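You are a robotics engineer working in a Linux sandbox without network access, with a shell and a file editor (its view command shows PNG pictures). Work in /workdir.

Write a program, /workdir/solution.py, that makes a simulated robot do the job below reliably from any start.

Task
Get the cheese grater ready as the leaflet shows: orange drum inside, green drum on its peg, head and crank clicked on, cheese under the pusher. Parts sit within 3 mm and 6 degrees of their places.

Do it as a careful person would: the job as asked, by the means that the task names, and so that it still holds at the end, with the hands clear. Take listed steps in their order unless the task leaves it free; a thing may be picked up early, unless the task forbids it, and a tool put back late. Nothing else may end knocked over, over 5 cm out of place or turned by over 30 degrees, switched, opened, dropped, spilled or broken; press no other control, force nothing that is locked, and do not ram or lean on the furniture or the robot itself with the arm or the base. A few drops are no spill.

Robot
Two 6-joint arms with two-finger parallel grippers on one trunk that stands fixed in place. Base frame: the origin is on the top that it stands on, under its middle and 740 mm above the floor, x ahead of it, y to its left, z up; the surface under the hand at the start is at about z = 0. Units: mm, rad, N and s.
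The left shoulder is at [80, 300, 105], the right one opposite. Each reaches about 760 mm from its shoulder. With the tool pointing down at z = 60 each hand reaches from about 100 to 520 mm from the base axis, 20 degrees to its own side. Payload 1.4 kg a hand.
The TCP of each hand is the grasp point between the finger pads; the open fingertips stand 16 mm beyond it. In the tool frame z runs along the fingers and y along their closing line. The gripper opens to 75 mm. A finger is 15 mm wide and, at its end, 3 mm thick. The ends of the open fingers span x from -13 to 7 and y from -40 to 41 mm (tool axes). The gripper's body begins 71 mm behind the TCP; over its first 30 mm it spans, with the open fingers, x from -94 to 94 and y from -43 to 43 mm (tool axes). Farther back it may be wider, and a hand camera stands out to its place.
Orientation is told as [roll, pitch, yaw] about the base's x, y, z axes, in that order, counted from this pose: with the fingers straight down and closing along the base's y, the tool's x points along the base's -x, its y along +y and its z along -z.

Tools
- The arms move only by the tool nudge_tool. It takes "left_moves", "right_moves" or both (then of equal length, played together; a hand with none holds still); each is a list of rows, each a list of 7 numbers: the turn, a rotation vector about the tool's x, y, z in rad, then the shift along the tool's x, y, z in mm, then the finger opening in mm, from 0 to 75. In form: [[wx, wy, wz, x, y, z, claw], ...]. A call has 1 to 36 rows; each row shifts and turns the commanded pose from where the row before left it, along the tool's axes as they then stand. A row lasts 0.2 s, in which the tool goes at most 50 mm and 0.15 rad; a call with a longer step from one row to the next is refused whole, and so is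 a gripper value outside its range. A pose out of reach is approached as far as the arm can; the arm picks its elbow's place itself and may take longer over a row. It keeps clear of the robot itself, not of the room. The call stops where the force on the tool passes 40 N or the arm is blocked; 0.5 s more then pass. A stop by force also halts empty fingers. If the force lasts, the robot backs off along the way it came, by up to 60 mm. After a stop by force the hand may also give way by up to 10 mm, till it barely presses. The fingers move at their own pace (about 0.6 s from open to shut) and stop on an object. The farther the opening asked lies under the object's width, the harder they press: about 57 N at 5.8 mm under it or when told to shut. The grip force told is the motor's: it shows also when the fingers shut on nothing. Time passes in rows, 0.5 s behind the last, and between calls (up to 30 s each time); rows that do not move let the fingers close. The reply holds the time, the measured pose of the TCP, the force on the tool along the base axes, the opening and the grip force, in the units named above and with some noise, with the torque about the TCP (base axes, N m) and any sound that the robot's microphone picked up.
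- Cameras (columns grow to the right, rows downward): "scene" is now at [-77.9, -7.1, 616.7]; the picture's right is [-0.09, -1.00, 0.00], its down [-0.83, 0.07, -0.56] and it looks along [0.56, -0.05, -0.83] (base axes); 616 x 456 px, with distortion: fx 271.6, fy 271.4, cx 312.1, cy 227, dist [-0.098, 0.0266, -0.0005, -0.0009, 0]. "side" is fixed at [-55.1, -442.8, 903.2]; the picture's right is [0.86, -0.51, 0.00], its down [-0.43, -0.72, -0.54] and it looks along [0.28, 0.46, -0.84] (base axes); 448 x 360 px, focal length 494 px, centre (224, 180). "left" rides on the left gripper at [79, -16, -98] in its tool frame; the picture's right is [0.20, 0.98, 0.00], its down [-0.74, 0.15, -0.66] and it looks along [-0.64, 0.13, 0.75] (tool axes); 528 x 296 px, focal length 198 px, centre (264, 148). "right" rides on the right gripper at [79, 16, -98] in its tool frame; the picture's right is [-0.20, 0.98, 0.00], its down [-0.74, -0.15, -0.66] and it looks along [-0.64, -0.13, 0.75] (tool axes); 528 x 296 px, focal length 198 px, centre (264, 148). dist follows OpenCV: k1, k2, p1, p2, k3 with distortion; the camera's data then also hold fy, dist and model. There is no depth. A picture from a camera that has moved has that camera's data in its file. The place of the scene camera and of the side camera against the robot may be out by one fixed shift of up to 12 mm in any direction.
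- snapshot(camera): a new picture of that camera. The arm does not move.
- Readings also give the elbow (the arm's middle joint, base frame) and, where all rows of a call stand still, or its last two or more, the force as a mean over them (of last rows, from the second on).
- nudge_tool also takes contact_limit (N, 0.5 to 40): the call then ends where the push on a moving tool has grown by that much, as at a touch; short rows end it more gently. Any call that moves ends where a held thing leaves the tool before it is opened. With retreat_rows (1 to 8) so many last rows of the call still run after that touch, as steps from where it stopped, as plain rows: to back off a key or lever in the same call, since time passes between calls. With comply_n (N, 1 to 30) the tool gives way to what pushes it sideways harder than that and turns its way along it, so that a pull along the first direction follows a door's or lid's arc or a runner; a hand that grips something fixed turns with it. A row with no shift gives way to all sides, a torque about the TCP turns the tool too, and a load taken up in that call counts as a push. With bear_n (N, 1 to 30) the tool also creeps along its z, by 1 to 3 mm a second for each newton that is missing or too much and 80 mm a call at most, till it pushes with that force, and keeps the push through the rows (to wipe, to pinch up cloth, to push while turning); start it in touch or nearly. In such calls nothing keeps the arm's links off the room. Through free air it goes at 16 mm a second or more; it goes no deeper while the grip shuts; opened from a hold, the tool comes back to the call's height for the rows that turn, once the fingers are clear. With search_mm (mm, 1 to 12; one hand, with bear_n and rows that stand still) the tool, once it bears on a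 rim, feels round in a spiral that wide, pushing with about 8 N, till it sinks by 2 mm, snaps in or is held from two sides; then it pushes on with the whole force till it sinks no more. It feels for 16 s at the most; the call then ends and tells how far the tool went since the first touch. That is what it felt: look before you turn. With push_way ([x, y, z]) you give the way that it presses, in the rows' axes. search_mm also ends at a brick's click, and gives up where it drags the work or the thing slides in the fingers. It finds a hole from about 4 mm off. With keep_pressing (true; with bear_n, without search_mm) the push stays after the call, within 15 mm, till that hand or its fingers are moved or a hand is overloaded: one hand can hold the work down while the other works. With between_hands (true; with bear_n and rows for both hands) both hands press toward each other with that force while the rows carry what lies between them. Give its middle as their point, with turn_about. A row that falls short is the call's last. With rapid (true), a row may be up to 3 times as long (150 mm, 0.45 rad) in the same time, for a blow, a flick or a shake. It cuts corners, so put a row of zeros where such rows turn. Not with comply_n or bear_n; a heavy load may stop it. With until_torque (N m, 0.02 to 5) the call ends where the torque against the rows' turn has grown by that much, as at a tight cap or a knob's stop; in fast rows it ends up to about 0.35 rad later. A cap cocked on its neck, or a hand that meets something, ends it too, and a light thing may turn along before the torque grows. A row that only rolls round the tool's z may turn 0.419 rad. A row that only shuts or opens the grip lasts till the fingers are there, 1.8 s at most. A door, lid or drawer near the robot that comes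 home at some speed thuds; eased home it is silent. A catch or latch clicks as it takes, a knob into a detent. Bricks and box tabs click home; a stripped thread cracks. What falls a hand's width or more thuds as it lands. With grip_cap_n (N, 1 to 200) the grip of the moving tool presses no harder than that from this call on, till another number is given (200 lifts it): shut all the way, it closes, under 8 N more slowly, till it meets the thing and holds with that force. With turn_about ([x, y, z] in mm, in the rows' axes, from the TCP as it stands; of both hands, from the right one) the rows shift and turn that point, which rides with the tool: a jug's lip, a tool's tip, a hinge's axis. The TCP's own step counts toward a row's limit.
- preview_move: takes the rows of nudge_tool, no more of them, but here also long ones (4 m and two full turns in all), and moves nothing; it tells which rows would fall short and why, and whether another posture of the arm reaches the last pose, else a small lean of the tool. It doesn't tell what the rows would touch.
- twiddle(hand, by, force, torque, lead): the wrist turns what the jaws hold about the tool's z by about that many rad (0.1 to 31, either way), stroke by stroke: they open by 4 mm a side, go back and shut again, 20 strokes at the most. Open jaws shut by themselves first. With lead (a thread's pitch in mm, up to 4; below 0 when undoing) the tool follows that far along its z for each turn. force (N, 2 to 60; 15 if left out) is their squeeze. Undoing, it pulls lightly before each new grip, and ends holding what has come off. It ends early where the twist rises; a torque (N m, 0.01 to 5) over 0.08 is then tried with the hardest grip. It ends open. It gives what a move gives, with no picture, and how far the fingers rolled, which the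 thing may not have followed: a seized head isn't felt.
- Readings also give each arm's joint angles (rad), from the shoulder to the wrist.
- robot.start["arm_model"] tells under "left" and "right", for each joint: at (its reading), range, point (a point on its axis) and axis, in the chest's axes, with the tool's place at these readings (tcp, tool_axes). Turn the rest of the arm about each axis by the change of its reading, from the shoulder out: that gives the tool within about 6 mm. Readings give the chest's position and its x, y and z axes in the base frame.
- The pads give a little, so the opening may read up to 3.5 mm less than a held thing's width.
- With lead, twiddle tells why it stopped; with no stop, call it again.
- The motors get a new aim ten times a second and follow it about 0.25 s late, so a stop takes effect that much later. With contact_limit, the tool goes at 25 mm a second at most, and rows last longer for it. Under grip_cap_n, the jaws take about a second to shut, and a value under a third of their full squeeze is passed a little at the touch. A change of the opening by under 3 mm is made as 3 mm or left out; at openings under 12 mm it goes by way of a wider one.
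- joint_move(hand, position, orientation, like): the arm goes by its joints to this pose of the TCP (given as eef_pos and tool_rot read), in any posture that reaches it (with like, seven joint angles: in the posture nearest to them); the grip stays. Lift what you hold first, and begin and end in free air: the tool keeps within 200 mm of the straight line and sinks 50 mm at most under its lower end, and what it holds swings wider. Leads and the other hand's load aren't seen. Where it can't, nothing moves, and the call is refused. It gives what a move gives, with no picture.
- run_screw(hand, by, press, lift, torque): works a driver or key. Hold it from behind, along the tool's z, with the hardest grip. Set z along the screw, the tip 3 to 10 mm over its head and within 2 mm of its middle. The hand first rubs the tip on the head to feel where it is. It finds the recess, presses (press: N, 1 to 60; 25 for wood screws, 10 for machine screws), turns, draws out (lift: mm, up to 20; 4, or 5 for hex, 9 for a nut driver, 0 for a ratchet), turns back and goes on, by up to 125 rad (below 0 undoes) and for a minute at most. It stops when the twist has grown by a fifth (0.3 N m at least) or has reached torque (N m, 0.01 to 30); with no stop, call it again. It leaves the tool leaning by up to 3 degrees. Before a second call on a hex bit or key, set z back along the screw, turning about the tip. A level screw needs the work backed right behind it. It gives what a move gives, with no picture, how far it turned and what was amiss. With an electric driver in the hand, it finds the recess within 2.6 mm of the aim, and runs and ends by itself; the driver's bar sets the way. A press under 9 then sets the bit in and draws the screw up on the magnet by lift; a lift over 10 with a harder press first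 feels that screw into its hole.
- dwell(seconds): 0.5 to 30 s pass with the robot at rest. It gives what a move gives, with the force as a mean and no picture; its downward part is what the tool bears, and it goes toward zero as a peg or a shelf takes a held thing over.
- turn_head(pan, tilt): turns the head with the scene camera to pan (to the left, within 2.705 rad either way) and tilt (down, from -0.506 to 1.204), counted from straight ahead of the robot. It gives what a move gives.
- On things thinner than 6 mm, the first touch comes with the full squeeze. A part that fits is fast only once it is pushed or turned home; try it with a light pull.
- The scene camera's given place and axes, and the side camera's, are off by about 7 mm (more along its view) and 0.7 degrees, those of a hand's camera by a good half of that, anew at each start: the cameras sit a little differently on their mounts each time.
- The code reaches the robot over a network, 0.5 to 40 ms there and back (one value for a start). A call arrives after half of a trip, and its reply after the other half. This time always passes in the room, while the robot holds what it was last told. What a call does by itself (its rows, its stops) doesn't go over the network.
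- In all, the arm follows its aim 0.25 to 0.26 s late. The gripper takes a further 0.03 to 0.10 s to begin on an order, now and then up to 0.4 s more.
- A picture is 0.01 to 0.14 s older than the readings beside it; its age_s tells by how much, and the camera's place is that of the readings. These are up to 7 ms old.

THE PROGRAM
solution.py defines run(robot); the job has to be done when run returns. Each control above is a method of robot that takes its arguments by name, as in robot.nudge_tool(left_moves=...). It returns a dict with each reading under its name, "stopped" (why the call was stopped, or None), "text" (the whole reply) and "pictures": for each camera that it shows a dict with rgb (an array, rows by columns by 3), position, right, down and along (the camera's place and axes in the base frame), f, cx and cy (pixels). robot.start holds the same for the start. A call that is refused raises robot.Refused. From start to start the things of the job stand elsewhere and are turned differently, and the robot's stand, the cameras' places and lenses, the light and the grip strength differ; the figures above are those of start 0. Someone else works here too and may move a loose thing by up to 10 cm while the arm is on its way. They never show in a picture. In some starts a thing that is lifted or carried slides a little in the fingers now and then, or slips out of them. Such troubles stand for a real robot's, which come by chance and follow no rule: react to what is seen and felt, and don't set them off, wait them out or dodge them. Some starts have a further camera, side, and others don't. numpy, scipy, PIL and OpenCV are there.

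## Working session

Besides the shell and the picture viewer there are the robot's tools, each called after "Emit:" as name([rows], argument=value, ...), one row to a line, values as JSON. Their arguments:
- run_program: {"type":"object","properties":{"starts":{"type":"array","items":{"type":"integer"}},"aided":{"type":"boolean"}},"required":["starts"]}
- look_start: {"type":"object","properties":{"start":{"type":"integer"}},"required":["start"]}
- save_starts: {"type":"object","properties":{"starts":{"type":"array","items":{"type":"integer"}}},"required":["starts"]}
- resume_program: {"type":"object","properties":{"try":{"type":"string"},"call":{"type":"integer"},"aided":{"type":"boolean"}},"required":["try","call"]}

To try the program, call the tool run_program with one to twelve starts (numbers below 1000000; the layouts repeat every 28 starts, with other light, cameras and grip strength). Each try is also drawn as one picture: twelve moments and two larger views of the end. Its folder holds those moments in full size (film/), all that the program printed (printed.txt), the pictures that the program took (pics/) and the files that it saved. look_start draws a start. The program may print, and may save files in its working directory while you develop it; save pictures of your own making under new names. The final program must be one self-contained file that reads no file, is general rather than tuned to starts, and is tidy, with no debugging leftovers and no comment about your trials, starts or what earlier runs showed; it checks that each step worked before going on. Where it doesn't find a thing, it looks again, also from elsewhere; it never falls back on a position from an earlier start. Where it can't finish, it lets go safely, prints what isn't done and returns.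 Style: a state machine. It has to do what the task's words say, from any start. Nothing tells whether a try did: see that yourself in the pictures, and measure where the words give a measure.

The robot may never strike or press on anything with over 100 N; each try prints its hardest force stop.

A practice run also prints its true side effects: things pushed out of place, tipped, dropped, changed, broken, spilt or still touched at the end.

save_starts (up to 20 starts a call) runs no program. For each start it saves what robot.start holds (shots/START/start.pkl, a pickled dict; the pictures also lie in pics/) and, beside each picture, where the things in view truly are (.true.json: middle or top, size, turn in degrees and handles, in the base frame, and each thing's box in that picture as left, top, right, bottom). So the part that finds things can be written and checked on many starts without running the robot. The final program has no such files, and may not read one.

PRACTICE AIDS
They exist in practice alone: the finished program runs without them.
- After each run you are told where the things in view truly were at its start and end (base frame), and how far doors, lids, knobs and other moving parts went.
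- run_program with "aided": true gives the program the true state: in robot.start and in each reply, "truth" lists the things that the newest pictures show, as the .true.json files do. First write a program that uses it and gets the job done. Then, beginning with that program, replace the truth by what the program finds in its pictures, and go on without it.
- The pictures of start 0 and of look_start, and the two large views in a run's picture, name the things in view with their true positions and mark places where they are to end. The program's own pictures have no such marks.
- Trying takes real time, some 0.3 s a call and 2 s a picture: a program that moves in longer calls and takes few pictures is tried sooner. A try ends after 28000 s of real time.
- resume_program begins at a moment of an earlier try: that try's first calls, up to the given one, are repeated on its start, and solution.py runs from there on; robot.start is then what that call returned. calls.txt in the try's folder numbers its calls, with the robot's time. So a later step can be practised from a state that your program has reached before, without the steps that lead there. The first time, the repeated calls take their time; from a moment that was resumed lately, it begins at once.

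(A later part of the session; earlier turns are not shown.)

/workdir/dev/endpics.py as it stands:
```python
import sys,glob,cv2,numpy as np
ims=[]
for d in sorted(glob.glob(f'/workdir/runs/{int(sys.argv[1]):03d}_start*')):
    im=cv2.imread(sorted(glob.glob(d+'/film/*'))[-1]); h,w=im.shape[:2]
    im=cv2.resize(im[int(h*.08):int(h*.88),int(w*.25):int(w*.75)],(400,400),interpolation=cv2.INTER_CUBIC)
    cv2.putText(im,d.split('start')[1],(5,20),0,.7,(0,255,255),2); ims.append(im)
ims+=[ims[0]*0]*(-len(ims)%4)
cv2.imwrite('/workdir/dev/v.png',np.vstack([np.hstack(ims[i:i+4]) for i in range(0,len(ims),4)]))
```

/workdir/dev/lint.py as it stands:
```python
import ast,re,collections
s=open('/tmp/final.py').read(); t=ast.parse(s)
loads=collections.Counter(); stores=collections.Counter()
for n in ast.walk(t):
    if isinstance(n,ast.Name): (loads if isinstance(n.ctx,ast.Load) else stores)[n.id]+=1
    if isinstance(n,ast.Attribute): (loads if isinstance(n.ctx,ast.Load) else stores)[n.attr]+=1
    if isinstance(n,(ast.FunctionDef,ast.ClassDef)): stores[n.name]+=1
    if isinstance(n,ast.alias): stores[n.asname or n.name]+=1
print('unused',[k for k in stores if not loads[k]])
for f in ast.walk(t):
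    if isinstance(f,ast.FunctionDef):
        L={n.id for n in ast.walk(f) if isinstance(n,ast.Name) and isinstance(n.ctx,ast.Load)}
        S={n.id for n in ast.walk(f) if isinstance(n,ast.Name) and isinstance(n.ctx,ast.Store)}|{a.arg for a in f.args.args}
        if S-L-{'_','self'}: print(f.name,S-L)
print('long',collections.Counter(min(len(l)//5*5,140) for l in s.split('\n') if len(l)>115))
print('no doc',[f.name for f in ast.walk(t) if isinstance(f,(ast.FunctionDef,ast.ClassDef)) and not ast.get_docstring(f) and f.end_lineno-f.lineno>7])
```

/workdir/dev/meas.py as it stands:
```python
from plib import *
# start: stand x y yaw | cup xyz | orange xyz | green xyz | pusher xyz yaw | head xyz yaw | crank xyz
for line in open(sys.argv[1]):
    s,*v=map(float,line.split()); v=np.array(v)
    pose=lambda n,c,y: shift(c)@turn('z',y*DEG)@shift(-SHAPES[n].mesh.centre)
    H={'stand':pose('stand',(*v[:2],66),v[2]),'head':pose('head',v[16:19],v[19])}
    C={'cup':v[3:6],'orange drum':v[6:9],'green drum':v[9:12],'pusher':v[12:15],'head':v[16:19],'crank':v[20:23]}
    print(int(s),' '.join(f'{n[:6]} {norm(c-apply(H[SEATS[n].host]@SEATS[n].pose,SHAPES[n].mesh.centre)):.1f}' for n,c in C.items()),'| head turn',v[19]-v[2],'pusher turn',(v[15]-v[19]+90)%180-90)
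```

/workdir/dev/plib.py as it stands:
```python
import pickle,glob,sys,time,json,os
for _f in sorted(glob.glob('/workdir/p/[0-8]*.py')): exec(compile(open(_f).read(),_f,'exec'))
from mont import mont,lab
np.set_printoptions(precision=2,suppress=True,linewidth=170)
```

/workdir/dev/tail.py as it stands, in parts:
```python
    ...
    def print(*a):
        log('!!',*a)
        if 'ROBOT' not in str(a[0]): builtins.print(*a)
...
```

View /workdir/dev/v.png

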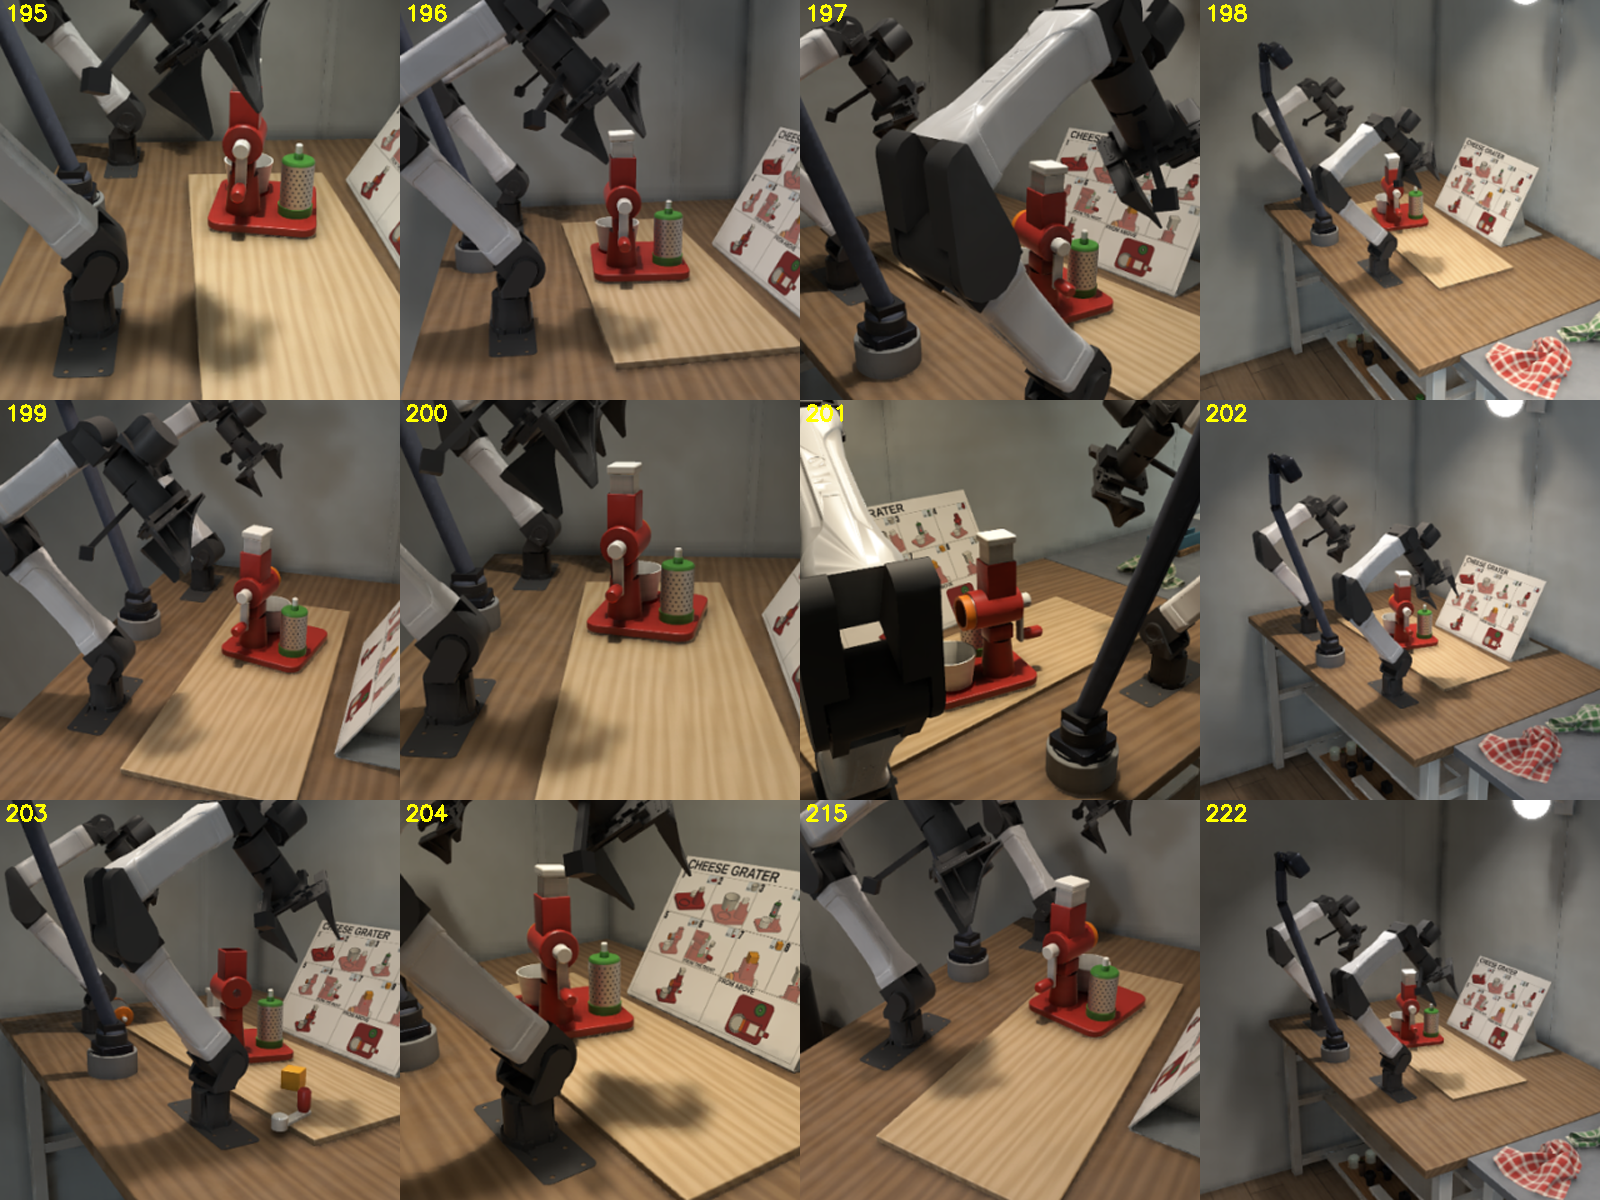

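Emit:
run_program(starts=[184,185,186,187,188,189,190,191,192,193,205,206])

```text
start 184: the program ran to its end; ended at 680 s after 420 calls; force stops 0; side effects: none; picture: runs/048_start184/film.png
truly, at the start (base frame, mm): grater stand middle [295.0, -159.0, 66.0], turned 96.0 degrees; catch cup middle [399.0, 32.0, 41.0], turned -100.0 degrees; coarse drum middle [205.0, 308.0, 28.0], turned -159.0 degrees; fine drum middle [451.0, -231.0, 73.0], turned 104.0 degrees; cheddar cube middle [387.0, -399.0, 30.0], turned -125.0 degrees; food pusher middle [343.0, 276.0, 21.0], turned 161.0 degrees; grater head middle [270.0, 127.0, 83.0], turned -15.0 degrees; grater crank middle [192.0, -383.0, 34.0], turned -178.0 degrees; short beech board middle [331.0, -137.0, 6.0], turned -88.0 degrees; cheese grater leaflet middle [610.0, -122.0, 133.0], turned -87.0 degrees
truly, at the end (base frame, mm): grater stand middle [348.0, -55.0, 66.0], turned -102.0 degrees; catch cup middle [324.0, -1.0, 59.0], turned -146.0 degrees; coarse drum middle [307.0, -81.0, 155.0], turned -12.0 degrees; fine drum middle [393.0, -100.0, 91.0], turned 134.0 degrees; cheddar cube middle [307.0, -87.0, 200.0], turned -7.0 degrees; food pusher middle [306.0, -87.0, 250.0], turned 77.0 degrees; grater head middle [307.0, -80.0, 168.0], turned -102.0 degrees; grater crank middle [291.0, -148.0, 124.0], turned 171.0 degrees; short beech board middle [331.0, -137.0, 6.0], turned -88.0 degrees
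The grater is ready.

start 185: the program ran to its end; ended at 670 s after 438 calls; force stops 0; side effects: none; picture: runs/048_start185/film.png
truly, at the start (base frame, mm): grater stand middle [315.0, -25.0, 66.0], turned -90.0 degrees; catch cup middle [399.0, 151.0, 41.0], turned -45.0 degrees; coarse drum middle [228.0, 295.0, 73.0], turned 103.0 degrees; fine drum middle [396.0, -187.0, 73.0], turned 6.0 degrees; cheddar cube middle [434.0, -300.0, 30.0], turned 165.0 degrees; food pusher middle [139.0, 144.0, 24.0], turned 42.0 degrees; grater head middle [275.0, 172.0, 83.0], turned -90.0 degrees; grater crank middle [252.0, -297.0, 35.0], turned 12.0 degrees; cheese grater leaflet middle [612.0, 99.0, 133.0], turned -89.0 degrees; short beech board middle [335.0, -25.0, 6.0], turned -90.0 degrees
truly, at the end (base frame, mm): grater stand middle [316.0, -25.0, 66.0], turned -90.0 degrees; catch cup middle [281.0, 23.0, 59.0], turned -110.0 degrees; coarse drum middle [281.0, -59.0, 155.0], turned 2.0 degrees; fine drum middle [370.0, -60.0, 91.0], turned 35.0 degrees; cheddar cube middle [279.0, -63.0, 200.0], turned -179.0 degrees; food pusher middle [281.0, -66.0, 250.0], turned 92.0 degrees; grater head middle [281.0, -58.0, 168.0], turned -89.0 degrees; grater crank middle [282.0, -128.0, 123.0], turned 154.0 degrees; short beech board middle [335.0, -25.0, 6.0], turned -90.0 degrees
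The grater is ready.

start 186: the program ran to its end; ended at 827 s after 496 calls; force stops 0; side effects: none; picture: runs/048_start186/film.png
truly, at the start (base frame, mm): grater stand middle [277.0, -169.0, 66.0], turned -90.0 degrees; catch cup middle [352.0, 21.0, 41.0], turned 148.0 degrees; coarse drum middle [295.0, 202.0, 73.0], turned -37.0 degrees; fine drum middle [449.0, -280.0, 73.0], turned 85.0 degrees; cheddar cube middle [326.0, -322.0, 30.0], turned 147.0 degrees; food pusher middle [446.0, 140.0, 44.0], turned 60.0 degrees; grater head middle [203.0, 61.0, 83.0], turned 57.0 degrees; grater crank middle [251.0, -359.0, 35.0], turned 50.0 degrees; short beech board middle [335.0, -125.0, 6.0], turned -90.0 degrees; cheese grater leaflet middle [598.0, -95.0, 133.0], turned -91.0 degrees
truly, at the end (base frame, mm): grater stand middle [346.0, -49.0, 66.0], turned -103.0 degrees; catch cup middle [322.0, 6.0, 59.0], turned 136.0 degrees; coarse drum middle [304.0, -75.0, 155.0], turned 168.0 degrees; fine drum middle [389.0, -94.0, 91.0], turned 114.0 degrees; cheddar cube middle [303.0, -80.0, 200.0], turned 167.0 degrees; food pusher middle [304.0, -80.0, 250.0], turned 77.0 degrees; grater head middle [304.0, -73.0, 168.0], turned -103.0 degrees; grater crank middle [290.0, -142.0, 124.0], turned -12.0 degrees; short beech board middle [335.0, -125.0, 6.0], turned -90.0 degrees
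take: the cheese is not where it was
The grater is ready.

start 187: the program ran to its end; ended at 764 s after 469 calls; force stops 0; side effects: none; picture: runs/048_start187/film.png
truly, at the start (base frame, mm): grater stand middle [310.0, -205.0, 66.0], turned -104.0 degrees; catch cup middle [405.0, 15.0, 41.0], turned -90.0 degrees; coarse drum middle [299.0, 164.0, 73.0], turned 100.0 degrees; fine drum middle [369.0, -395.0, 73.0], turned -62.0 degrees; cheddar cube middle [214.0, -421.0, 30.0], turned 42.0 degrees; food pusher middle [396.0, 141.0, 44.0], turned -130.0 degrees; grater head middle [211.0, 302.0, 43.0], turned -7.0 degrees; grater crank middle [469.0, -443.0, 35.0], turned 118.0 degrees; short beech board middle [335.0, -175.0, 6.0], turned -90.0 degrees; red napkin middle [179.0, -919.0, 19.0], its own corners [[229.0, -984.0, 1.0], [243.0, -866.0, 2.0], [156.0, -795.0, 1.0], [120.0, -1043.0, 1.0]], 32% lying open
truly, at the end (base frame, mm): grater stand middle [316.0, -28.0, 66.0], turned -103.0 degrees; catch cup middle [293.0, 27.0, 59.0], turned -119.0 degrees; coarse drum middle [275.0, -53.0, 155.0], turned -14.0 degrees; fine drum middle [359.0, -75.0, 91.0], turned -17.0 degrees; food pusher middle [272.0, -58.0, 250.0], turned -104.0 degrees; grater head middle [275.0, -52.0, 168.0], turned -104.0 degrees; grater crank middle [259.0, -120.0, 124.0], turned -13.0 degrees; short beech board middle [335.0, -175.0, 6.0], turned -90.0 degrees
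The grater is ready.

start 188: the program ran to its end; ended at 697 s after 431 calls; force stops 0; side effects: none; picture: runs/048_start188/film.png
truly, at the start (base frame, mm): grater stand middle [217.0, -74.0, 64.0], turned -99.0 degrees; catch cup middle [398.0, 181.0, 41.0], turned 78.0 degrees; coarse drum middle [369.0, 339.0, 73.0], turned -149.0 degrees; fine drum middle [407.0, -177.0, 73.0], turned 161.0 degrees; cheddar cube middle [176.0, -233.0, 25.0], turned -44.0 degrees; food pusher middle [446.0, 322.0, 44.0], turned 98.0 degrees; grater head middle [102.0, 128.0, 34.0], turned 87.0 degrees; grater crank middle [262.0, -365.0, 35.0], turned 50.0 degrees; short beech board middle [330.0, -18.0, 6.0], turned -89.0 degrees; cheese grater leaflet middle [616.0, -29.0, 133.0], turned -92.0 degrees
truly, at the end (base frame, mm): grater stand middle [313.0, -28.0, 66.0], turned -103.0 degrees; catch cup middle [289.0, 27.0, 59.0], turned 43.0 degrees; coarse drum middle [271.0, -53.0, 155.0], turned 167.0 degrees; fine drum middle [357.0, -73.0, 91.0], turned 176.0 degrees; cheddar cube middle [271.0, -58.0, 200.0], turned 172.0 degrees; food pusher middle [270.0, -59.0, 250.0], turned 77.0 degrees; grater head middle [272.0, -52.0, 168.0], turned -103.0 degrees; grater crank middle [255.0, -120.0, 124.0], turned 153.0 degrees; short beech board middle [331.0, -18.0, 6.0], turned -89.0 degrees
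The grater is ready.

start 189: the program ran to its end; ended at 661 s after 397 calls; force stops 0; side effects: none; picture: runs/048_start189/film.png
truly, at the start (base frame, mm): grater stand middle [259.0, -15.0, 66.0], turned 121.0 degrees; catch cup middle [402.0, 169.0, 41.0], turned -93.0 degrees; coarse drum middle [177.0, 409.0, 28.0], turned -145.0 degrees; fine drum middle [410.0, -230.0, 73.0], turned -149.0 degrees; cheddar cube middle [439.0, -312.0, 30.0], turned -25.0 degrees; food pusher middle [363.0, 293.0, 44.0], turned -33.0 degrees; grater head middle [467.0, 288.0, 83.0], turned 124.0 degrees; grater crank middle [336.0, -317.0, 35.0], turned 31.0 degrees; short beech board middle [323.0, -17.0, 6.0], turned -93.0 degrees; cheese grater leaflet middle [596.0, -41.0, 133.0], turned -90.0 degrees
truly, at the end (base frame, mm): grater stand middle [311.0, -3.0, 66.0], turned -103.0 degrees; catch cup middle [287.0, 52.0, 59.0], turned -127.0 degrees; coarse drum middle [269.0, -29.0, 155.0], turned -15.0 degrees; fine drum middle [356.0, -49.0, 91.0], turned -119.0 degrees; cheddar cube middle [267.0, -35.0, 200.0], turned 76.0 degrees; food pusher middle [266.0, -34.0, 250.0], turned -104.0 degrees; grater head middle [269.0, -28.0, 168.0], turned -104.0 degrees; grater crank middle [250.0, -95.0, 124.0], turned 162.0 degrees; short beech board middle [323.0, -17.0, 6.0], turned -93.0 degrees
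The grater is ready.

start 190: the program ran to its end; ended at 850 s after 501 calls; force stops 0; side effects: none; picture: runs/048_start190/film.png
truly, at the start (base frame, mm): grater stand middle [203.0, 30.0, 64.0], turned -79.0 degrees; catch cup middle [399.0, 265.0, 41.0], turned -89.0 degrees; coarse drum middle [165.0, 512.0, 28.0], turned 10.0 degrees; fine drum middle [441.0, -92.0, 73.0], turned -131.0 degrees; cheddar cube middle [446.0, -264.0, 30.0], turned -106.0 degrees; food pusher middle [192.0, 263.0, 44.0], turned 120.0 degrees; grater head middle [464.0, 401.0, 83.0], turned 79.0 degrees; grater crank middle [327.0, -131.0, 35.0], turned -7.0 degrees; short beech board middle [334.0, 73.0, 6.0], turned -89.0 degrees; cheese grater leaflet middle [612.0, 92.0, 133.0], turned -90.0 degrees; pan grip middle [180.0, -330.0, -137.0], turned -90.0 degrees; long beech board middle [305.0, 75.0, -154.0], turned -90.0 degrees; green napkin middle [424.0, -660.0, 17.0], its own corners [[508.0, -719.0, 3.0], [439.0, -671.0, 1.0], [324.0, -587.0, 1.0], [425.0, -709.0, 40.0]], 19% lying open; red napkin middle [179.0, -669.0, 19.0], its own corners [[229.0, -734.0, 1.0], [243.0, -616.0, 2.0], [156.0, -545.0, 1.0], [120.0, -793.0, 1.0]], 32% lying open
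truly, at the end (base frame, mm): grater stand middle [314.0, 21.0, 66.0], turned -104.0 degrees; catch cup middle [292.0, 76.0, 59.0], turned -141.0 degrees; fine drum middle [358.0, -25.0, 91.0], turned -116.0 degrees; cheddar cube middle [269.0, -11.0, 200.0], turned -15.0 degrees; food pusher middle [270.0, -8.0, 250.0], turned 75.0 degrees; grater head middle [273.0, -3.0, 168.0], turned -105.0 degrees; grater crank middle [255.0, -71.0, 124.0], turned -22.0 degrees; short beech board middle [334.0, 73.0, 6.0], turned -89.0 degrees; pan grip middle [180.0, -330.0, -137.0], turned -90.0 degrees; red napkin middle [179.0, -669.0, 19.0], its own corners [[229.0, -734.0, 1.0], [243.0, -616.0, 2.0], [156.0, -545.0, 1.0], [120.0, -793.0, 1.0]], 32% lying open
fit: stopped in row 12 (right hand): the held thing left the tool; the commanded pose is now the measured one
The grater is ready.

start 191: the program ran to its end; ended at 786 s after 472 calls; force stops 0; side effects: none; picture: runs/048_start191/film.png
truly, at the start (base frame, mm): grater stand middle [239.0, -129.0, 66.0], turned 165.0 degrees; catch cup middle [351.0, 60.0, 41.0], turned 75.0 degrees; coarse drum middle [242.0, 214.0, 73.0], turned -56.0 degrees; fine drum middle [421.0, -116.0, 73.0], turned 104.0 degrees; cheddar cube middle [453.0, -385.0, 30.0], turned 86.0 degrees; food pusher middle [359.0, 185.0, 44.0], turned -120.0 degrees; grater head middle [244.0, 84.0, 83.0], turned 100.0 degrees; grater crank middle [239.0, -305.0, 35.0], turned 18.0 degrees; short beech board middle [327.0, -114.0, 6.0], turned -90.0 degrees; cheese grater leaflet middle [604.0, -177.0, 133.0], turned -88.0 degrees
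truly, at the end (base frame, mm): grater stand middle [299.0, 28.0, 66.0], turned -94.0 degrees; catch cup middle [268.0, 77.0, 59.0], turned 82.0 degrees; coarse drum middle [262.0, -5.0, 155.0], turned 177.0 degrees; fine drum middle [350.0, -11.0, 91.0], turned 119.0 degrees; cheddar cube middle [262.0, -10.0, 200.0], turned 177.0 degrees; food pusher middle [264.0, -10.0, 250.0], turned -93.0 degrees; grater head middle [262.0, -3.0, 168.0], turned -93.0 degrees; grater crank middle [257.0, -73.0, 124.0], turned 172.0 degrees; short beech board middle [327.0, -115.0, 6.0], turned -90.0 degrees; cheese grater leaflet middle [604.0, -177.0, 133.0], turned -88.0 degrees
The grater is ready.

start 192: the program ran to its end; ended at 749 s after 442 calls; force stops 0; side effects: none; picture: runs/048_start192/film.png
truly, at the start (base frame, mm): grater stand middle [236.0, -193.0, 66.0], turned -178.0 degrees; catch cup middle [336.0, 13.0, 41.0], turned 140.0 degrees; coarse drum middle [184.0, 157.0, 73.0], turned 37.0 degrees; fine drum middle [314.0, -364.0, 73.0], turned -61.0 degrees; cheddar cube middle [346.0, -506.0, 30.0], turned -106.0 degrees; food pusher middle [395.0, 187.0, 44.0], turned 142.0 degrees; grater head middle [182.0, -7.0, 83.0], turned -139.0 degrees; grater crank middle [286.0, -529.0, 35.0], turned -104.0 degrees; cheese grater leaflet middle [568.0, -253.0, 133.0], turned -89.0 degrees; short beech board middle [287.0, -165.0, 6.0], turned -90.0 degrees
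truly, at the end (base frame, mm): grater stand middle [304.0, 31.0, 66.0], turned -102.0 degrees; catch cup middle [279.0, 84.0, 59.0], turned 61.0 degrees; coarse drum middle [263.0, 3.0, 155.0], turned -9.0 degrees; fine drum middle [350.0, -15.0, 91.0], turned -5.0 degrees; cheddar cube middle [263.0, -2.0, 200.0], turned -10.0 degrees; food pusher middle [263.0, -4.0, 250.0], turned 80.0 degrees; grater head middle [263.0, 5.0, 168.0], turned -100.0 degrees; grater crank middle [250.0, -65.0, 123.0], turned 116.0 degrees; short beech board middle [287.0, -165.0, 6.0], turned -90.0 degrees; cheese grater leaflet middle [568.0, -253.0, 133.0], turned -89.0 degrees
The grater is ready.

start 193: the program ran to its end; ended at 857 s after 510 calls; force stops 0; side effects: none; picture: runs/048_start193/film.png
truly, at the start (base frame, mm): grater stand middle [189.0, -53.0, 63.0], turned -16.0 degrees; catch cup middle [400.0, 154.0, 41.0], turned -92.0 degrees; coarse drum middle [552.0, 293.0, 28.0], turned 94.0 degrees; fine drum middle [398.0, -187.0, 73.0], turned 7.0 degrees; cheddar cube middle [290.0, -263.0, 30.0], turned -133.0 degrees; food pusher middle [222.0, 329.0, 44.0], turned -152.0 degrees; grater head middle [250.0, 200.0, 83.0], turned 45.0 degrees; grater crank middle [380.0, -343.0, 35.0], turned -40.0 degrees; short beech board middle [324.0, -34.0, 6.0], turned -92.0 degrees; cheese grater leaflet middle [609.0, -29.0, 133.0], turned -91.0 degrees
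truly, at the end (base frame, mm): grater stand middle [315.0, -24.0, 66.0], turned -103.0 degrees; catch cup middle [291.0, 31.0, 59.0], turned -143.0 degrees; coarse drum middle [273.0, -50.0, 155.0], turned -12.0 degrees; fine drum middle [359.0, -70.0, 91.0], turned 37.0 degrees; cheddar cube middle [273.0, -57.0, 200.0], turned -102.0 degrees; food pusher middle [271.0, -56.0, 250.0], turned 79.0 degrees; grater head middle [273.0, -49.0, 168.0], turned -102.0 degrees; grater crank middle [258.0, -117.0, 123.0], turned 141.0 degrees; short beech board middle [324.0, -34.0, 6.0], turned -92.0 degrees
take: stopped in row 6 (left hand): the held thing left the tool; the commanded pose is now the measured one
The grater is ready.

start 205: the program ran to its end; ended at 664 s after 409 calls; force stops 0; side effects: none; picture: runs/048_start205/film.png
truly, at the start (base frame, mm): grater stand middle [204.0, -89.0, 64.0], turned -4.0 degrees; catch cup middle [401.0, 147.0, 41.0], turned -90.0 degrees; coarse drum middle [324.0, 402.0, 28.0], turned 171.0 degrees; fine drum middle [373.0, -205.0, 73.0], turned -26.0 degrees; cheddar cube middle [413.0, -322.0, 30.0], turned 63.0 degrees; food pusher middle [145.0, 270.0, 21.0], turned -153.0 degrees; grater head middle [271.0, 154.0, 83.0], turned -90.0 degrees; grater crank middle [257.0, -363.0, 35.0], turned -118.0 degrees; short beech board middle [331.0, -43.0, 6.0], turned -90.0 degrees; cheese grater leaflet middle [589.0, 21.0, 133.0], turned -92.0 degrees
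truly, at the end (base frame, mm): grater stand middle [314.0, -29.0, 66.0], turned -103.0 degrees; catch cup middle [292.0, 25.0, 59.0], turned -155.0 degrees; coarse drum middle [273.0, -55.0, 155.0], turned -14.0 degrees; fine drum middle [358.0, -75.0, 91.0], turned -11.0 degrees; cheddar cube middle [272.0, -59.0, 200.0], turned 166.0 degrees; food pusher middle [273.0, -60.0, 250.0], turned 76.0 degrees; grater head middle [273.0, -54.0, 168.0], turned -104.0 degrees; grater crank middle [256.0, -122.0, 124.0], turned -22.0 degrees; short beech board middle [331.0, -43.0, 6.0], turned -90.0 degrees
The grater is ready.

start 206: the program ran to its end; ended at 754 s after 446 calls; force stops 0; side effects: none; picture: runs/048_start206/film.png
truly, at the start (base frame, mm): grater stand middle [230.0, -100.0, 66.0], turned -121.0 degrees; catch cup middle [379.0, 119.0, 41.0], turned -88.0 degrees; coarse drum middle [221.0, 212.0, 73.0], turned -171.0 degrees; fine drum middle [423.0, -249.0, 73.0], turned 41.0 degrees; cheddar cube middle [462.0, -346.0, 30.0], turned 171.0 degrees; food pusher middle [436.0, 241.0, 44.0], turned -64.0 degrees; grater head middle [181.0, 117.0, 83.0], turned 92.0 degrees; grater crank middle [183.0, -302.0, 35.0], turned 11.0 degrees; short beech board middle [315.0, -74.0, 6.0], turned -88.0 degrees; cheese grater leaflet middle [598.0, -55.0, 133.0], turned -91.0 degrees
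truly, at the end (base frame, mm): grater stand middle [314.0, -52.0, 66.0], turned -103.0 degrees; catch cup middle [291.0, 3.0, 59.0], turned -114.0 degrees; coarse drum middle [272.0, -78.0, 155.0], turned -14.0 degrees; fine drum middle [359.0, -98.0, 91.0], turned 67.0 degrees; cheddar cube middle [273.0, -82.0, 200.0], turned -103.0 degrees; food pusher middle [273.0, -83.0, 250.0], turned -103.0 degrees; grater head middle [273.0, -76.0, 168.0], turned -103.0 degrees; grater crank middle [258.0, -145.0, 124.0], turned -14.0 degrees; short beech board middle [316.0, -74.0, 6.0], turned -88.0 degrees
The grater is ready.
```

```bash
cd /workdir/dev
cat > e048.txt <<'E'
184 348 -55 -102 324 -1 59 307 -81 155 393 -100 91 306 -87 250 77 307 -80 168 -102 291 -148 124
185 316 -25 -90 281 23 59 281 -59 155 370 -60 91 281 -66 250 92 281 -58 168 -89 282 -128 123
186 346 -49 -103 322 6 59 304 -75 155 389 -94 91 304 -80 250 77 304 -73 168 -103 290 -142 124
187 316 -28 -103 293 27 59 275 -53 155 359 -75 91 272 -58 250 -104 275 -52 168 -104 259 -120 124
188 313 -28 -103 289 27 59 271 -53 155 357 -73 91 270 -59 250 77 272 -52 168 -103 255 -120 124
189 311 -3 -103 287 52 59 269 -29 155 356 -49 91 266 -34 250 -104 269 -28 168 -104 250 -95 124
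190 314 21 -104 292 76 59 nan nan nan 358 -25 91 270 -8 250 75 273 -3 168 -105 255 -71 124
191 299 28 -94 268 77 59 262 -5 155 350 -11 91 264 -10 250 -93 262 -3 168 -93 257 -73 124
192 304 31 -102 279 84 59 263 3 155 350 -15 91 263 -4 250 80 263 5 168 -100 250 -65 123
193 315 -24 -103 291 31 59 273 -50 155 359 -70 91 271 -56 250 79 273 -49 168 -102 258 -117 123
205 314 -29 -103 292 25 59 273 -55 155 358 -75 91 273 -60 250 76 273 -54 168 -104 256 -122 124
206 314 -52 -103 291 3 59 272 -78 155 359 -98 91 273 -83 250 -103 273 -76 168 -103 258 -145 124
E
OMP_NUM_THREADS=1 python3 meas.py e048.txt; python3 endpics.py 48
python3 - <<'E'
import glob,cv2,numpy as np
a=sorted(glob.glob('/workdir/runs/048_start190/pics/*_left.png')); b=sorted(glob.glob('/workdir/runs/048_start187/pics/*.png'))
print(len(a),len(b))
def tile(f):
    im=cv2.resize(cv2.imread(f),(400,224)); cv2.putText(im,f.split('start')[1],(4,16),0,.5,(0,255,255),1); return im
ims=[tile(f) for f in a[-22::3]]+[tile(f) for f in b[-48::3]]
cv2.imwrite('/workdir/dev/v2.png',np.vstack([np.hstack(ims[i:i+4]) for i in range(0,24,4)]))
E
```

```text
184 cup 0.8 orange 1.8 green  0.8 pusher 0.5 head 0.4 crank 1.9 | head turn 0.0 pusher turn -1.0
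185 cup 0.5 orange 1.8 green  1.0 pusher 0.8 head 0.3 crank 2.2 | head turn 1.0 pusher turn 1.0
186 cup 0.4 orange 1.8 green  1.6 pusher 1.6 head 0.3 crank 2.2 | head turn 0.0 pusher turn 0.0
187 cup 0.6 orange 1.8 green  1.2 pusher 1.6 head 0.8 crank 1.5 | head turn -1.0 pusher turn 0.0
188 cup 0.4 orange 1.9 green  1.4 pusher 0.4 head 0.8 crank 1.7 | head turn 0.0 pusher turn 0.0
189 cup 0.4 orange 1.8 green  1.3 pusher 1.6 head 0.9 crank 2.6 | head turn -1.0 pusher turn 0.0
190 cup 0.8 orange nan green  1.5 pusher 2.3 head 1.4 crank 1.2 | head turn -1.0 pusher turn 0.0
191 cup 1.9 orange 1.8 green  0.7 pusher 2.4 head 0.8 crank 1.8 | head turn 1.0 pusher turn 0.0
192 cup 1.7 orange 1.8 green  1.6 pusher 2.3 head 1.2 crank 2.5 | head turn 2.0 pusher turn 0.0
193 cup 0.4 orange 1.8 green  0.6 pusher 0.5 head 0.9 crank 2.3 | head turn 1.0 pusher turn 1.0
205 cup 1.9 orange 1.8 green  0.6 pusher 2.0 head 1.2 crank 1.2 | head turn -1.0 pusher turn 0.0
206 cup 0.6 orange 1.9 green  1.3 pusher 1.6 head 0.8 crank 1.5 | head turn 0.0 pusher turn 0.0
114 229
```

View /workdir/dev/v.png

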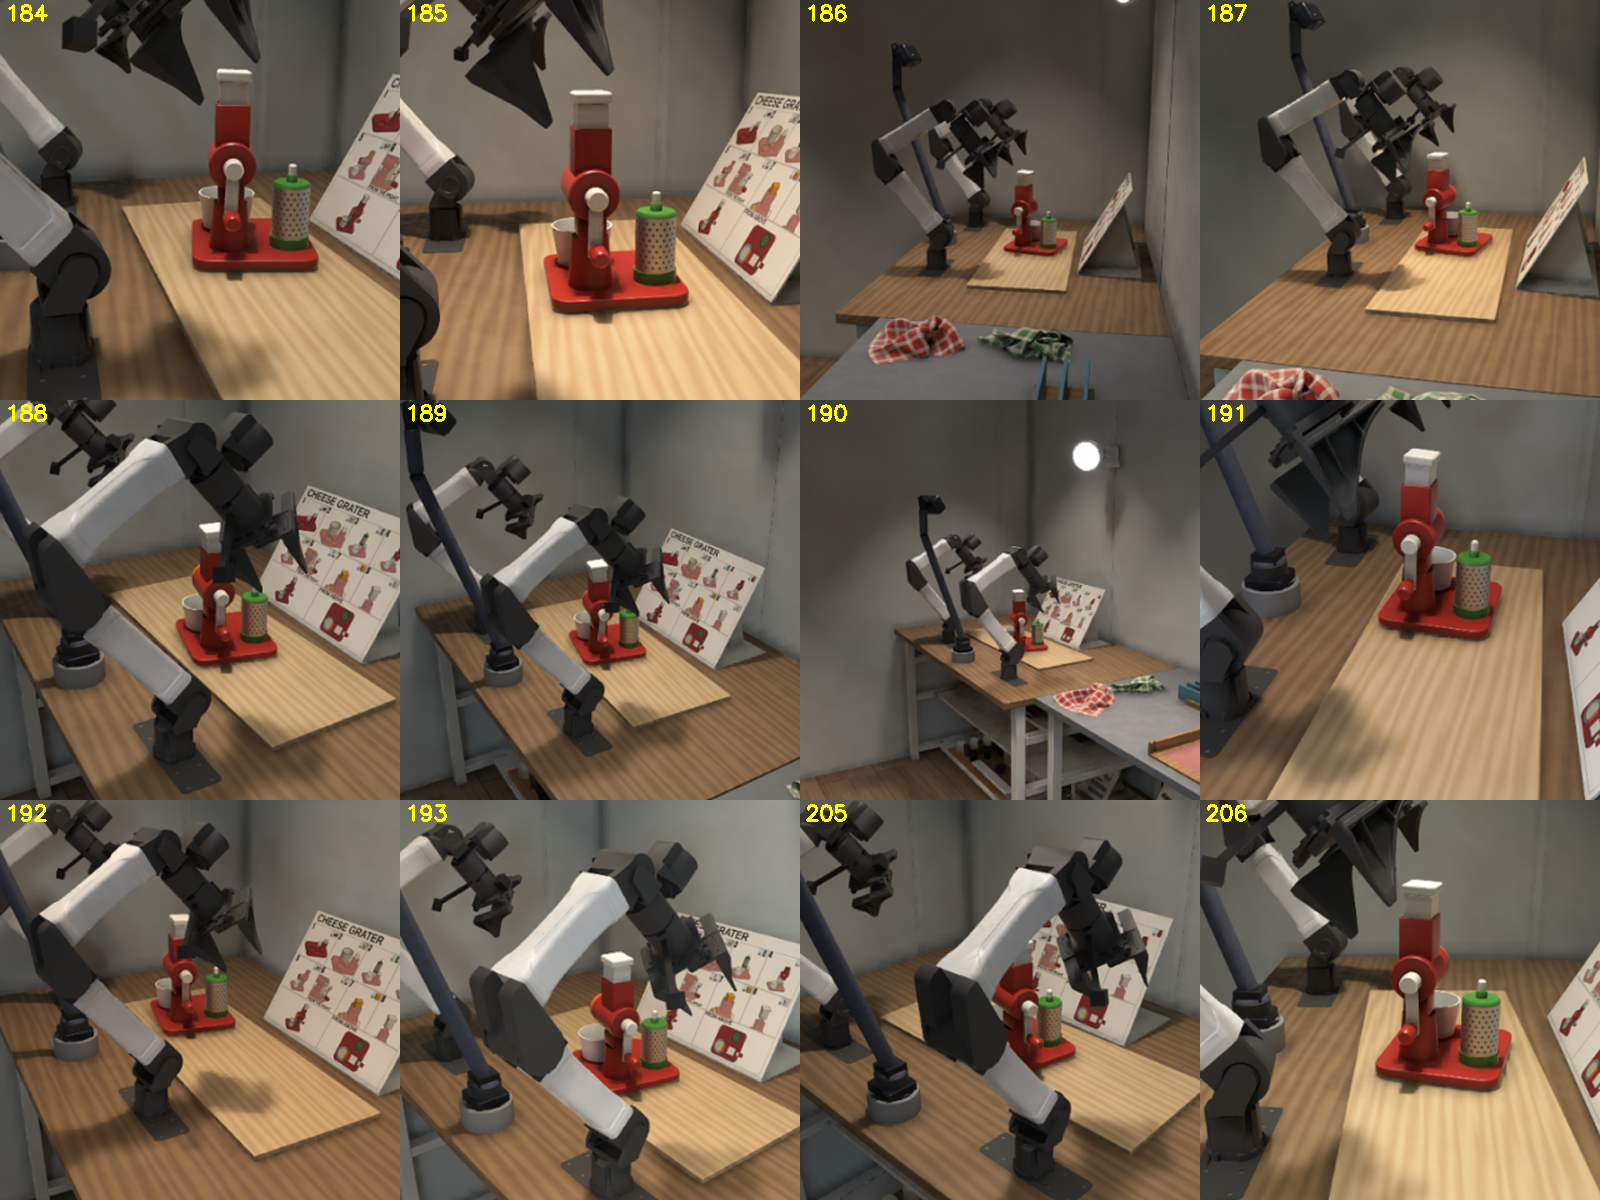

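View /workdir/dev/v2.png

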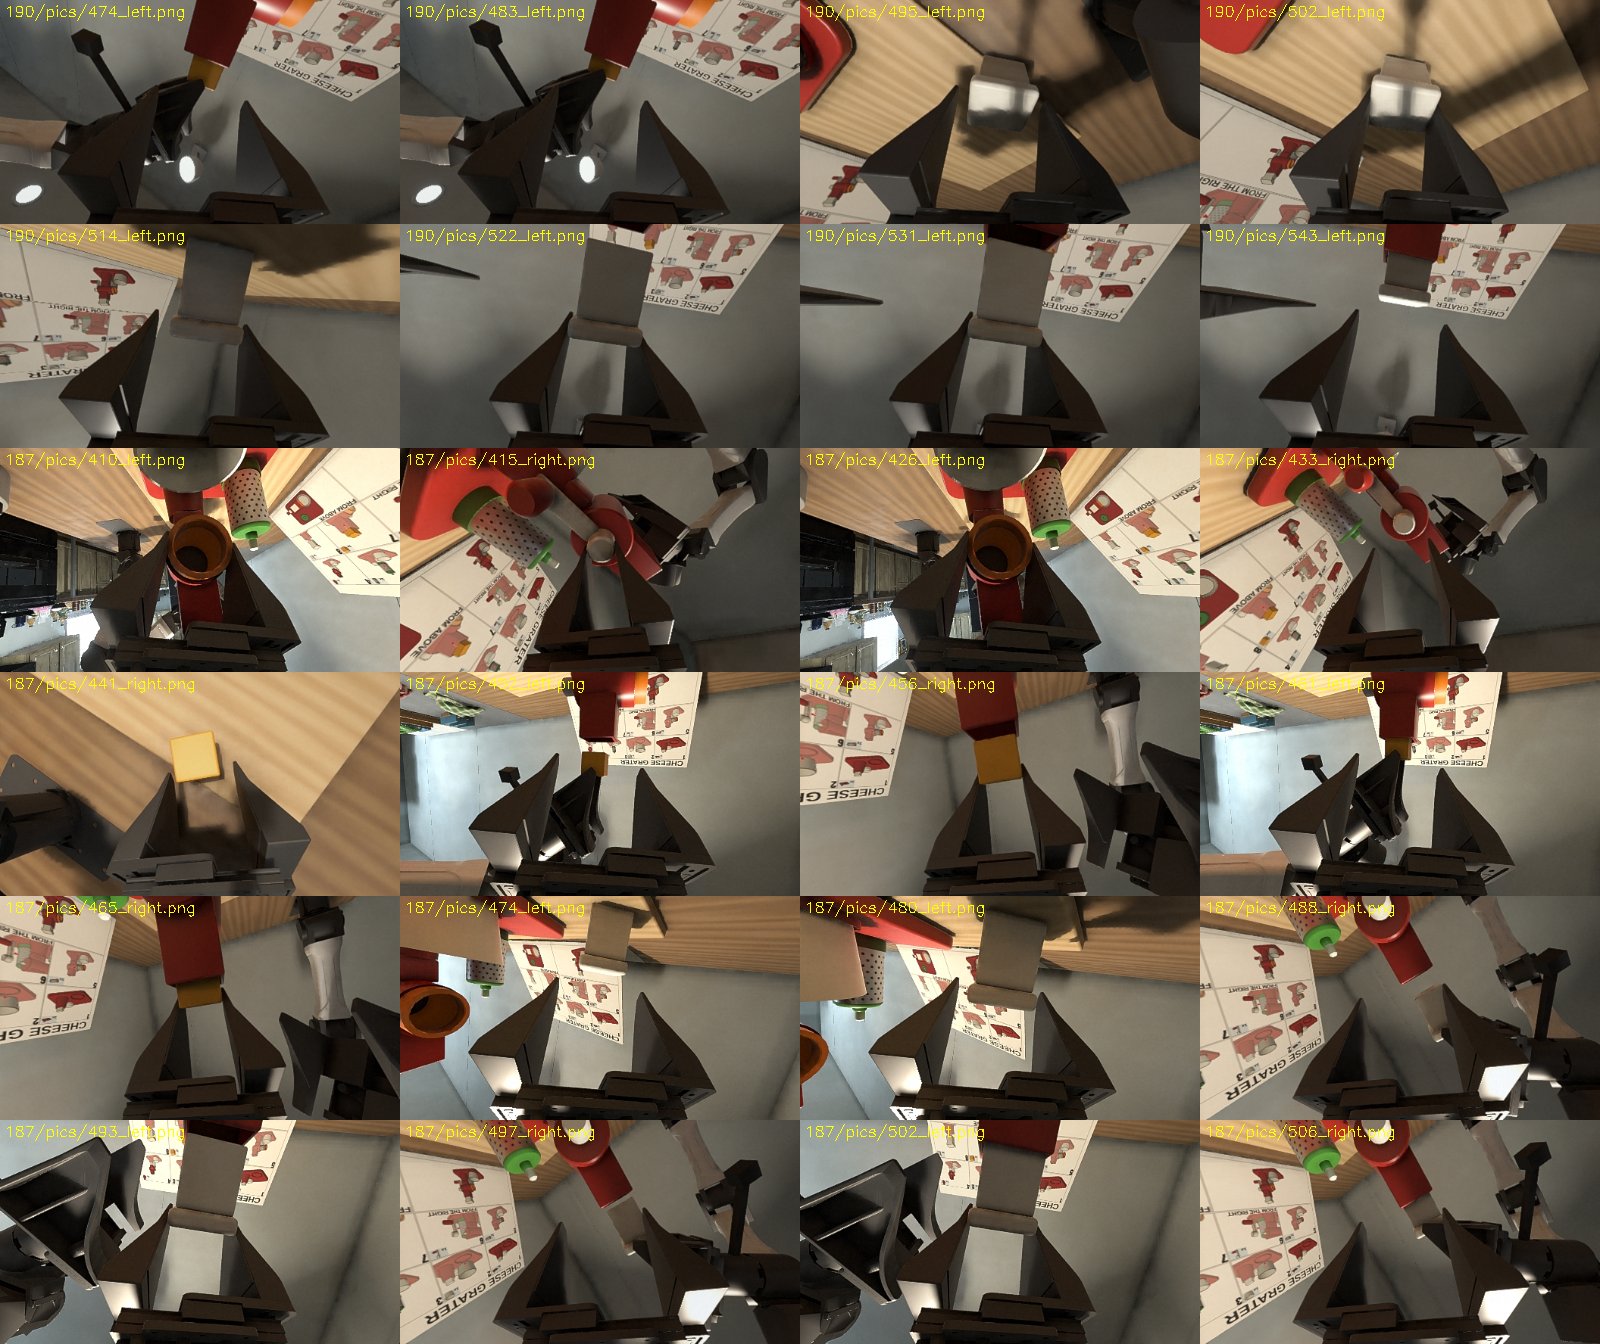

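```bash
cd /workdir; cmp solution.py dev/final_045.py && cmp solution.py runs/048_start190/solution.py && echo same; cp solution.py /tmp/final.py; python3 dev/lint.py; awk 'length>120' solution.py | wc -l; grep -nE "open\(|pickle|imread|imwrite|truth|np\.load|start [0-9]|print\(" solution.py; head -30 solution.py
python3 - <<'E'
import glob,cv2,numpy as np
def tile(f):
    im=cv2.resize(cv2.imread(f),(320,180)); im=np.uint8(255*(im/255)**.7); cv2.putText(im,f.split('start')[1].replace('/pics',''),(4,16),0,.5,(0,255,255),1); return im
def pick(s,h,lo,hi,n):
    a=[f for f in sorted(glob.glob(f'/workdir/runs/048_start{s}/pics/*_{h}.png')) if lo<=int(f.split('/')[-1][:3])<=hi]
    return [tile(a[int(i)]) for i in np.linspace(0,len(a)-1,n)]
ims=pick(190,'left',420,465,5)
for s,h in ((190,'right'),(193,'left')):
    sc=[int(f.split('/')[-1][:3]) for f in sorted(glob.glob(f'/workdir/runs/048_start{s}/pics/*_scene.png'))]; print(s,sc)
    k=[x for x in sc if x>60][0]
    ims+=pick(s,h,k-52,k-30,5)+pick(s,h,k,k+30,5)
cv2.imwrite('/workdir/dev/v2.png',np.vstack([np.hstack(ims[i:i+5]) for i in range(0,25,5)]))
E
```

```text
same
unused ['_']
long Counter({115: 62, 120: 10})
no doc ['__init__', '__init__', '__init__', '__init__', 'run']
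0
1559:def footprint(name, T):
1580:    taken = np.vstack([footprint(other, T) for other, T in others.things.items()] + [TRUNK_BALLS, *keep_clear])
1800:    outlines = {name: footprint(name, world.pose(name)) for name in loose}
1801:    outlines["fixed"] = np.vstack([TRUNK_BALLS[TRUNK_BALLS[:, 2] < 100], footprint("leaflet", world.pose("leaflet"))])
2190:                print(f"{state.__name__}: {trouble}")
2318:        print("Not done: " + ", ".join(todo) if todo else "The grater is ready.")
"""Sets up the rotary cheese grater with two arms.

The parts' shapes are fitted to the camera pictures, together with the arms' own errors. A planner picks hands, grips
and paths, and a state machine (Job, at the end) works through the leaflet's steps, checking each before it goes on.
Units are mm, rad and N; a pose is a 4 x 4 matrix.
"""

import math
from collections import namedtuple
from contextlib import suppress
from copy import copy, deepcopy
from functools import lru_cache
from itertools import islice
from operator import attrgetter

import cv2
import numpy as np
from scipy import ndimage
from scipy.sparse.csgraph import dijkstra
from scipy.spatial.transform import Rotation

# ---------------------------------------------------------------- geometry

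X, Y, Z = np.eye(3)
SAME = np.eye(4)
DEG = math.pi / 180


def norm(v):
    return np.sqrt(np.einsum("...i,...i", v, v))
190 [0, 43, 354]
193 [0, 43, 309]
```

View /workdir/dev/v2.png

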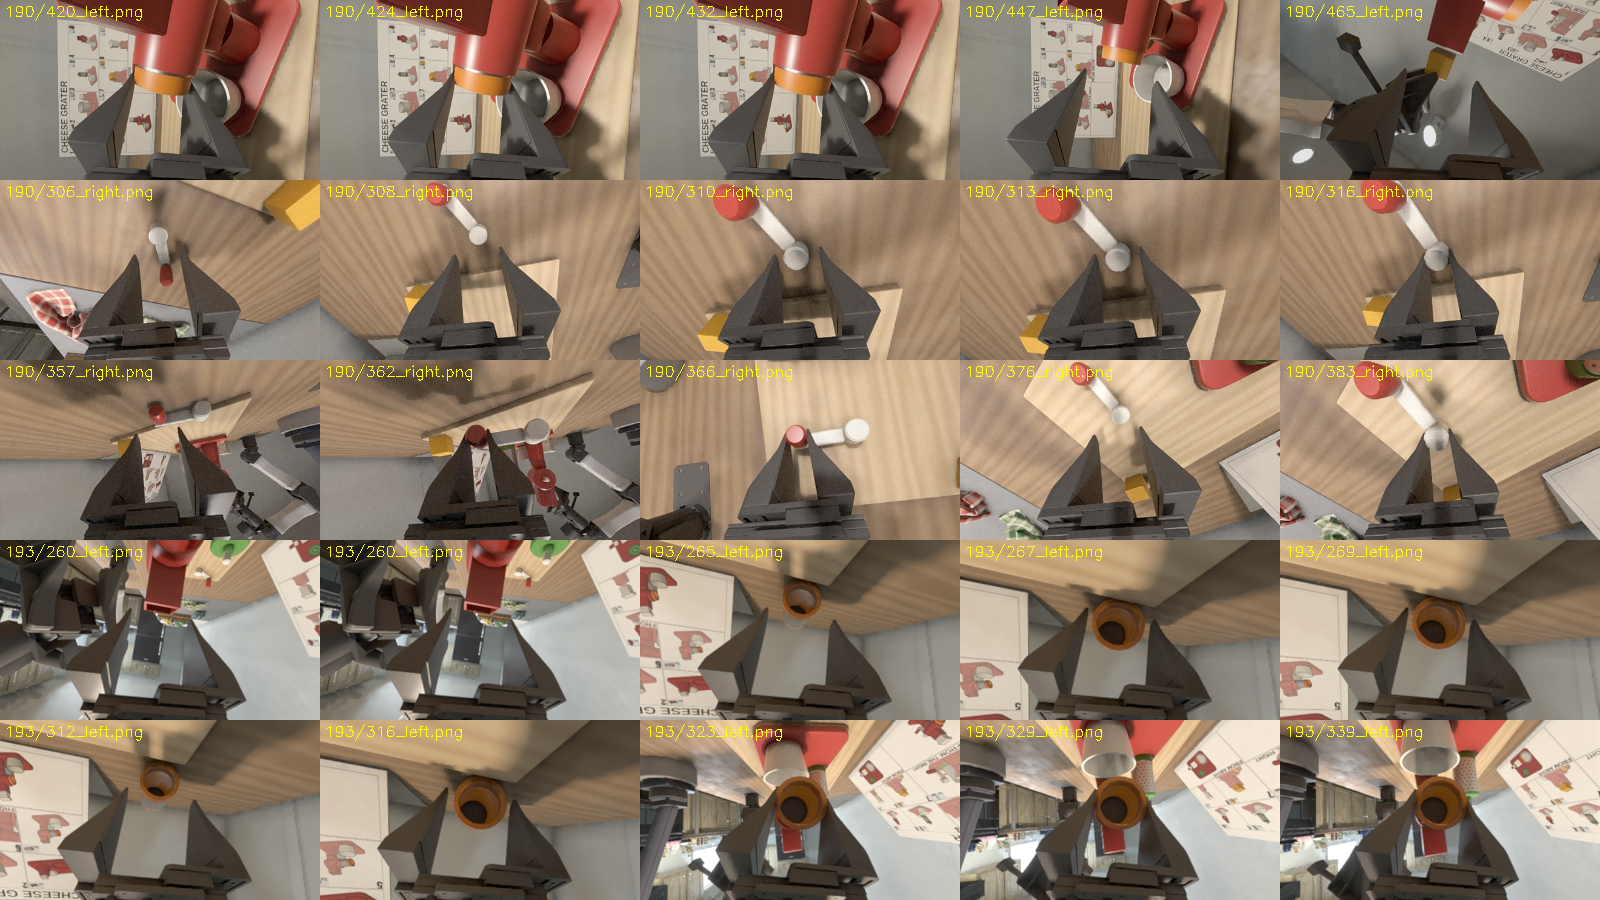

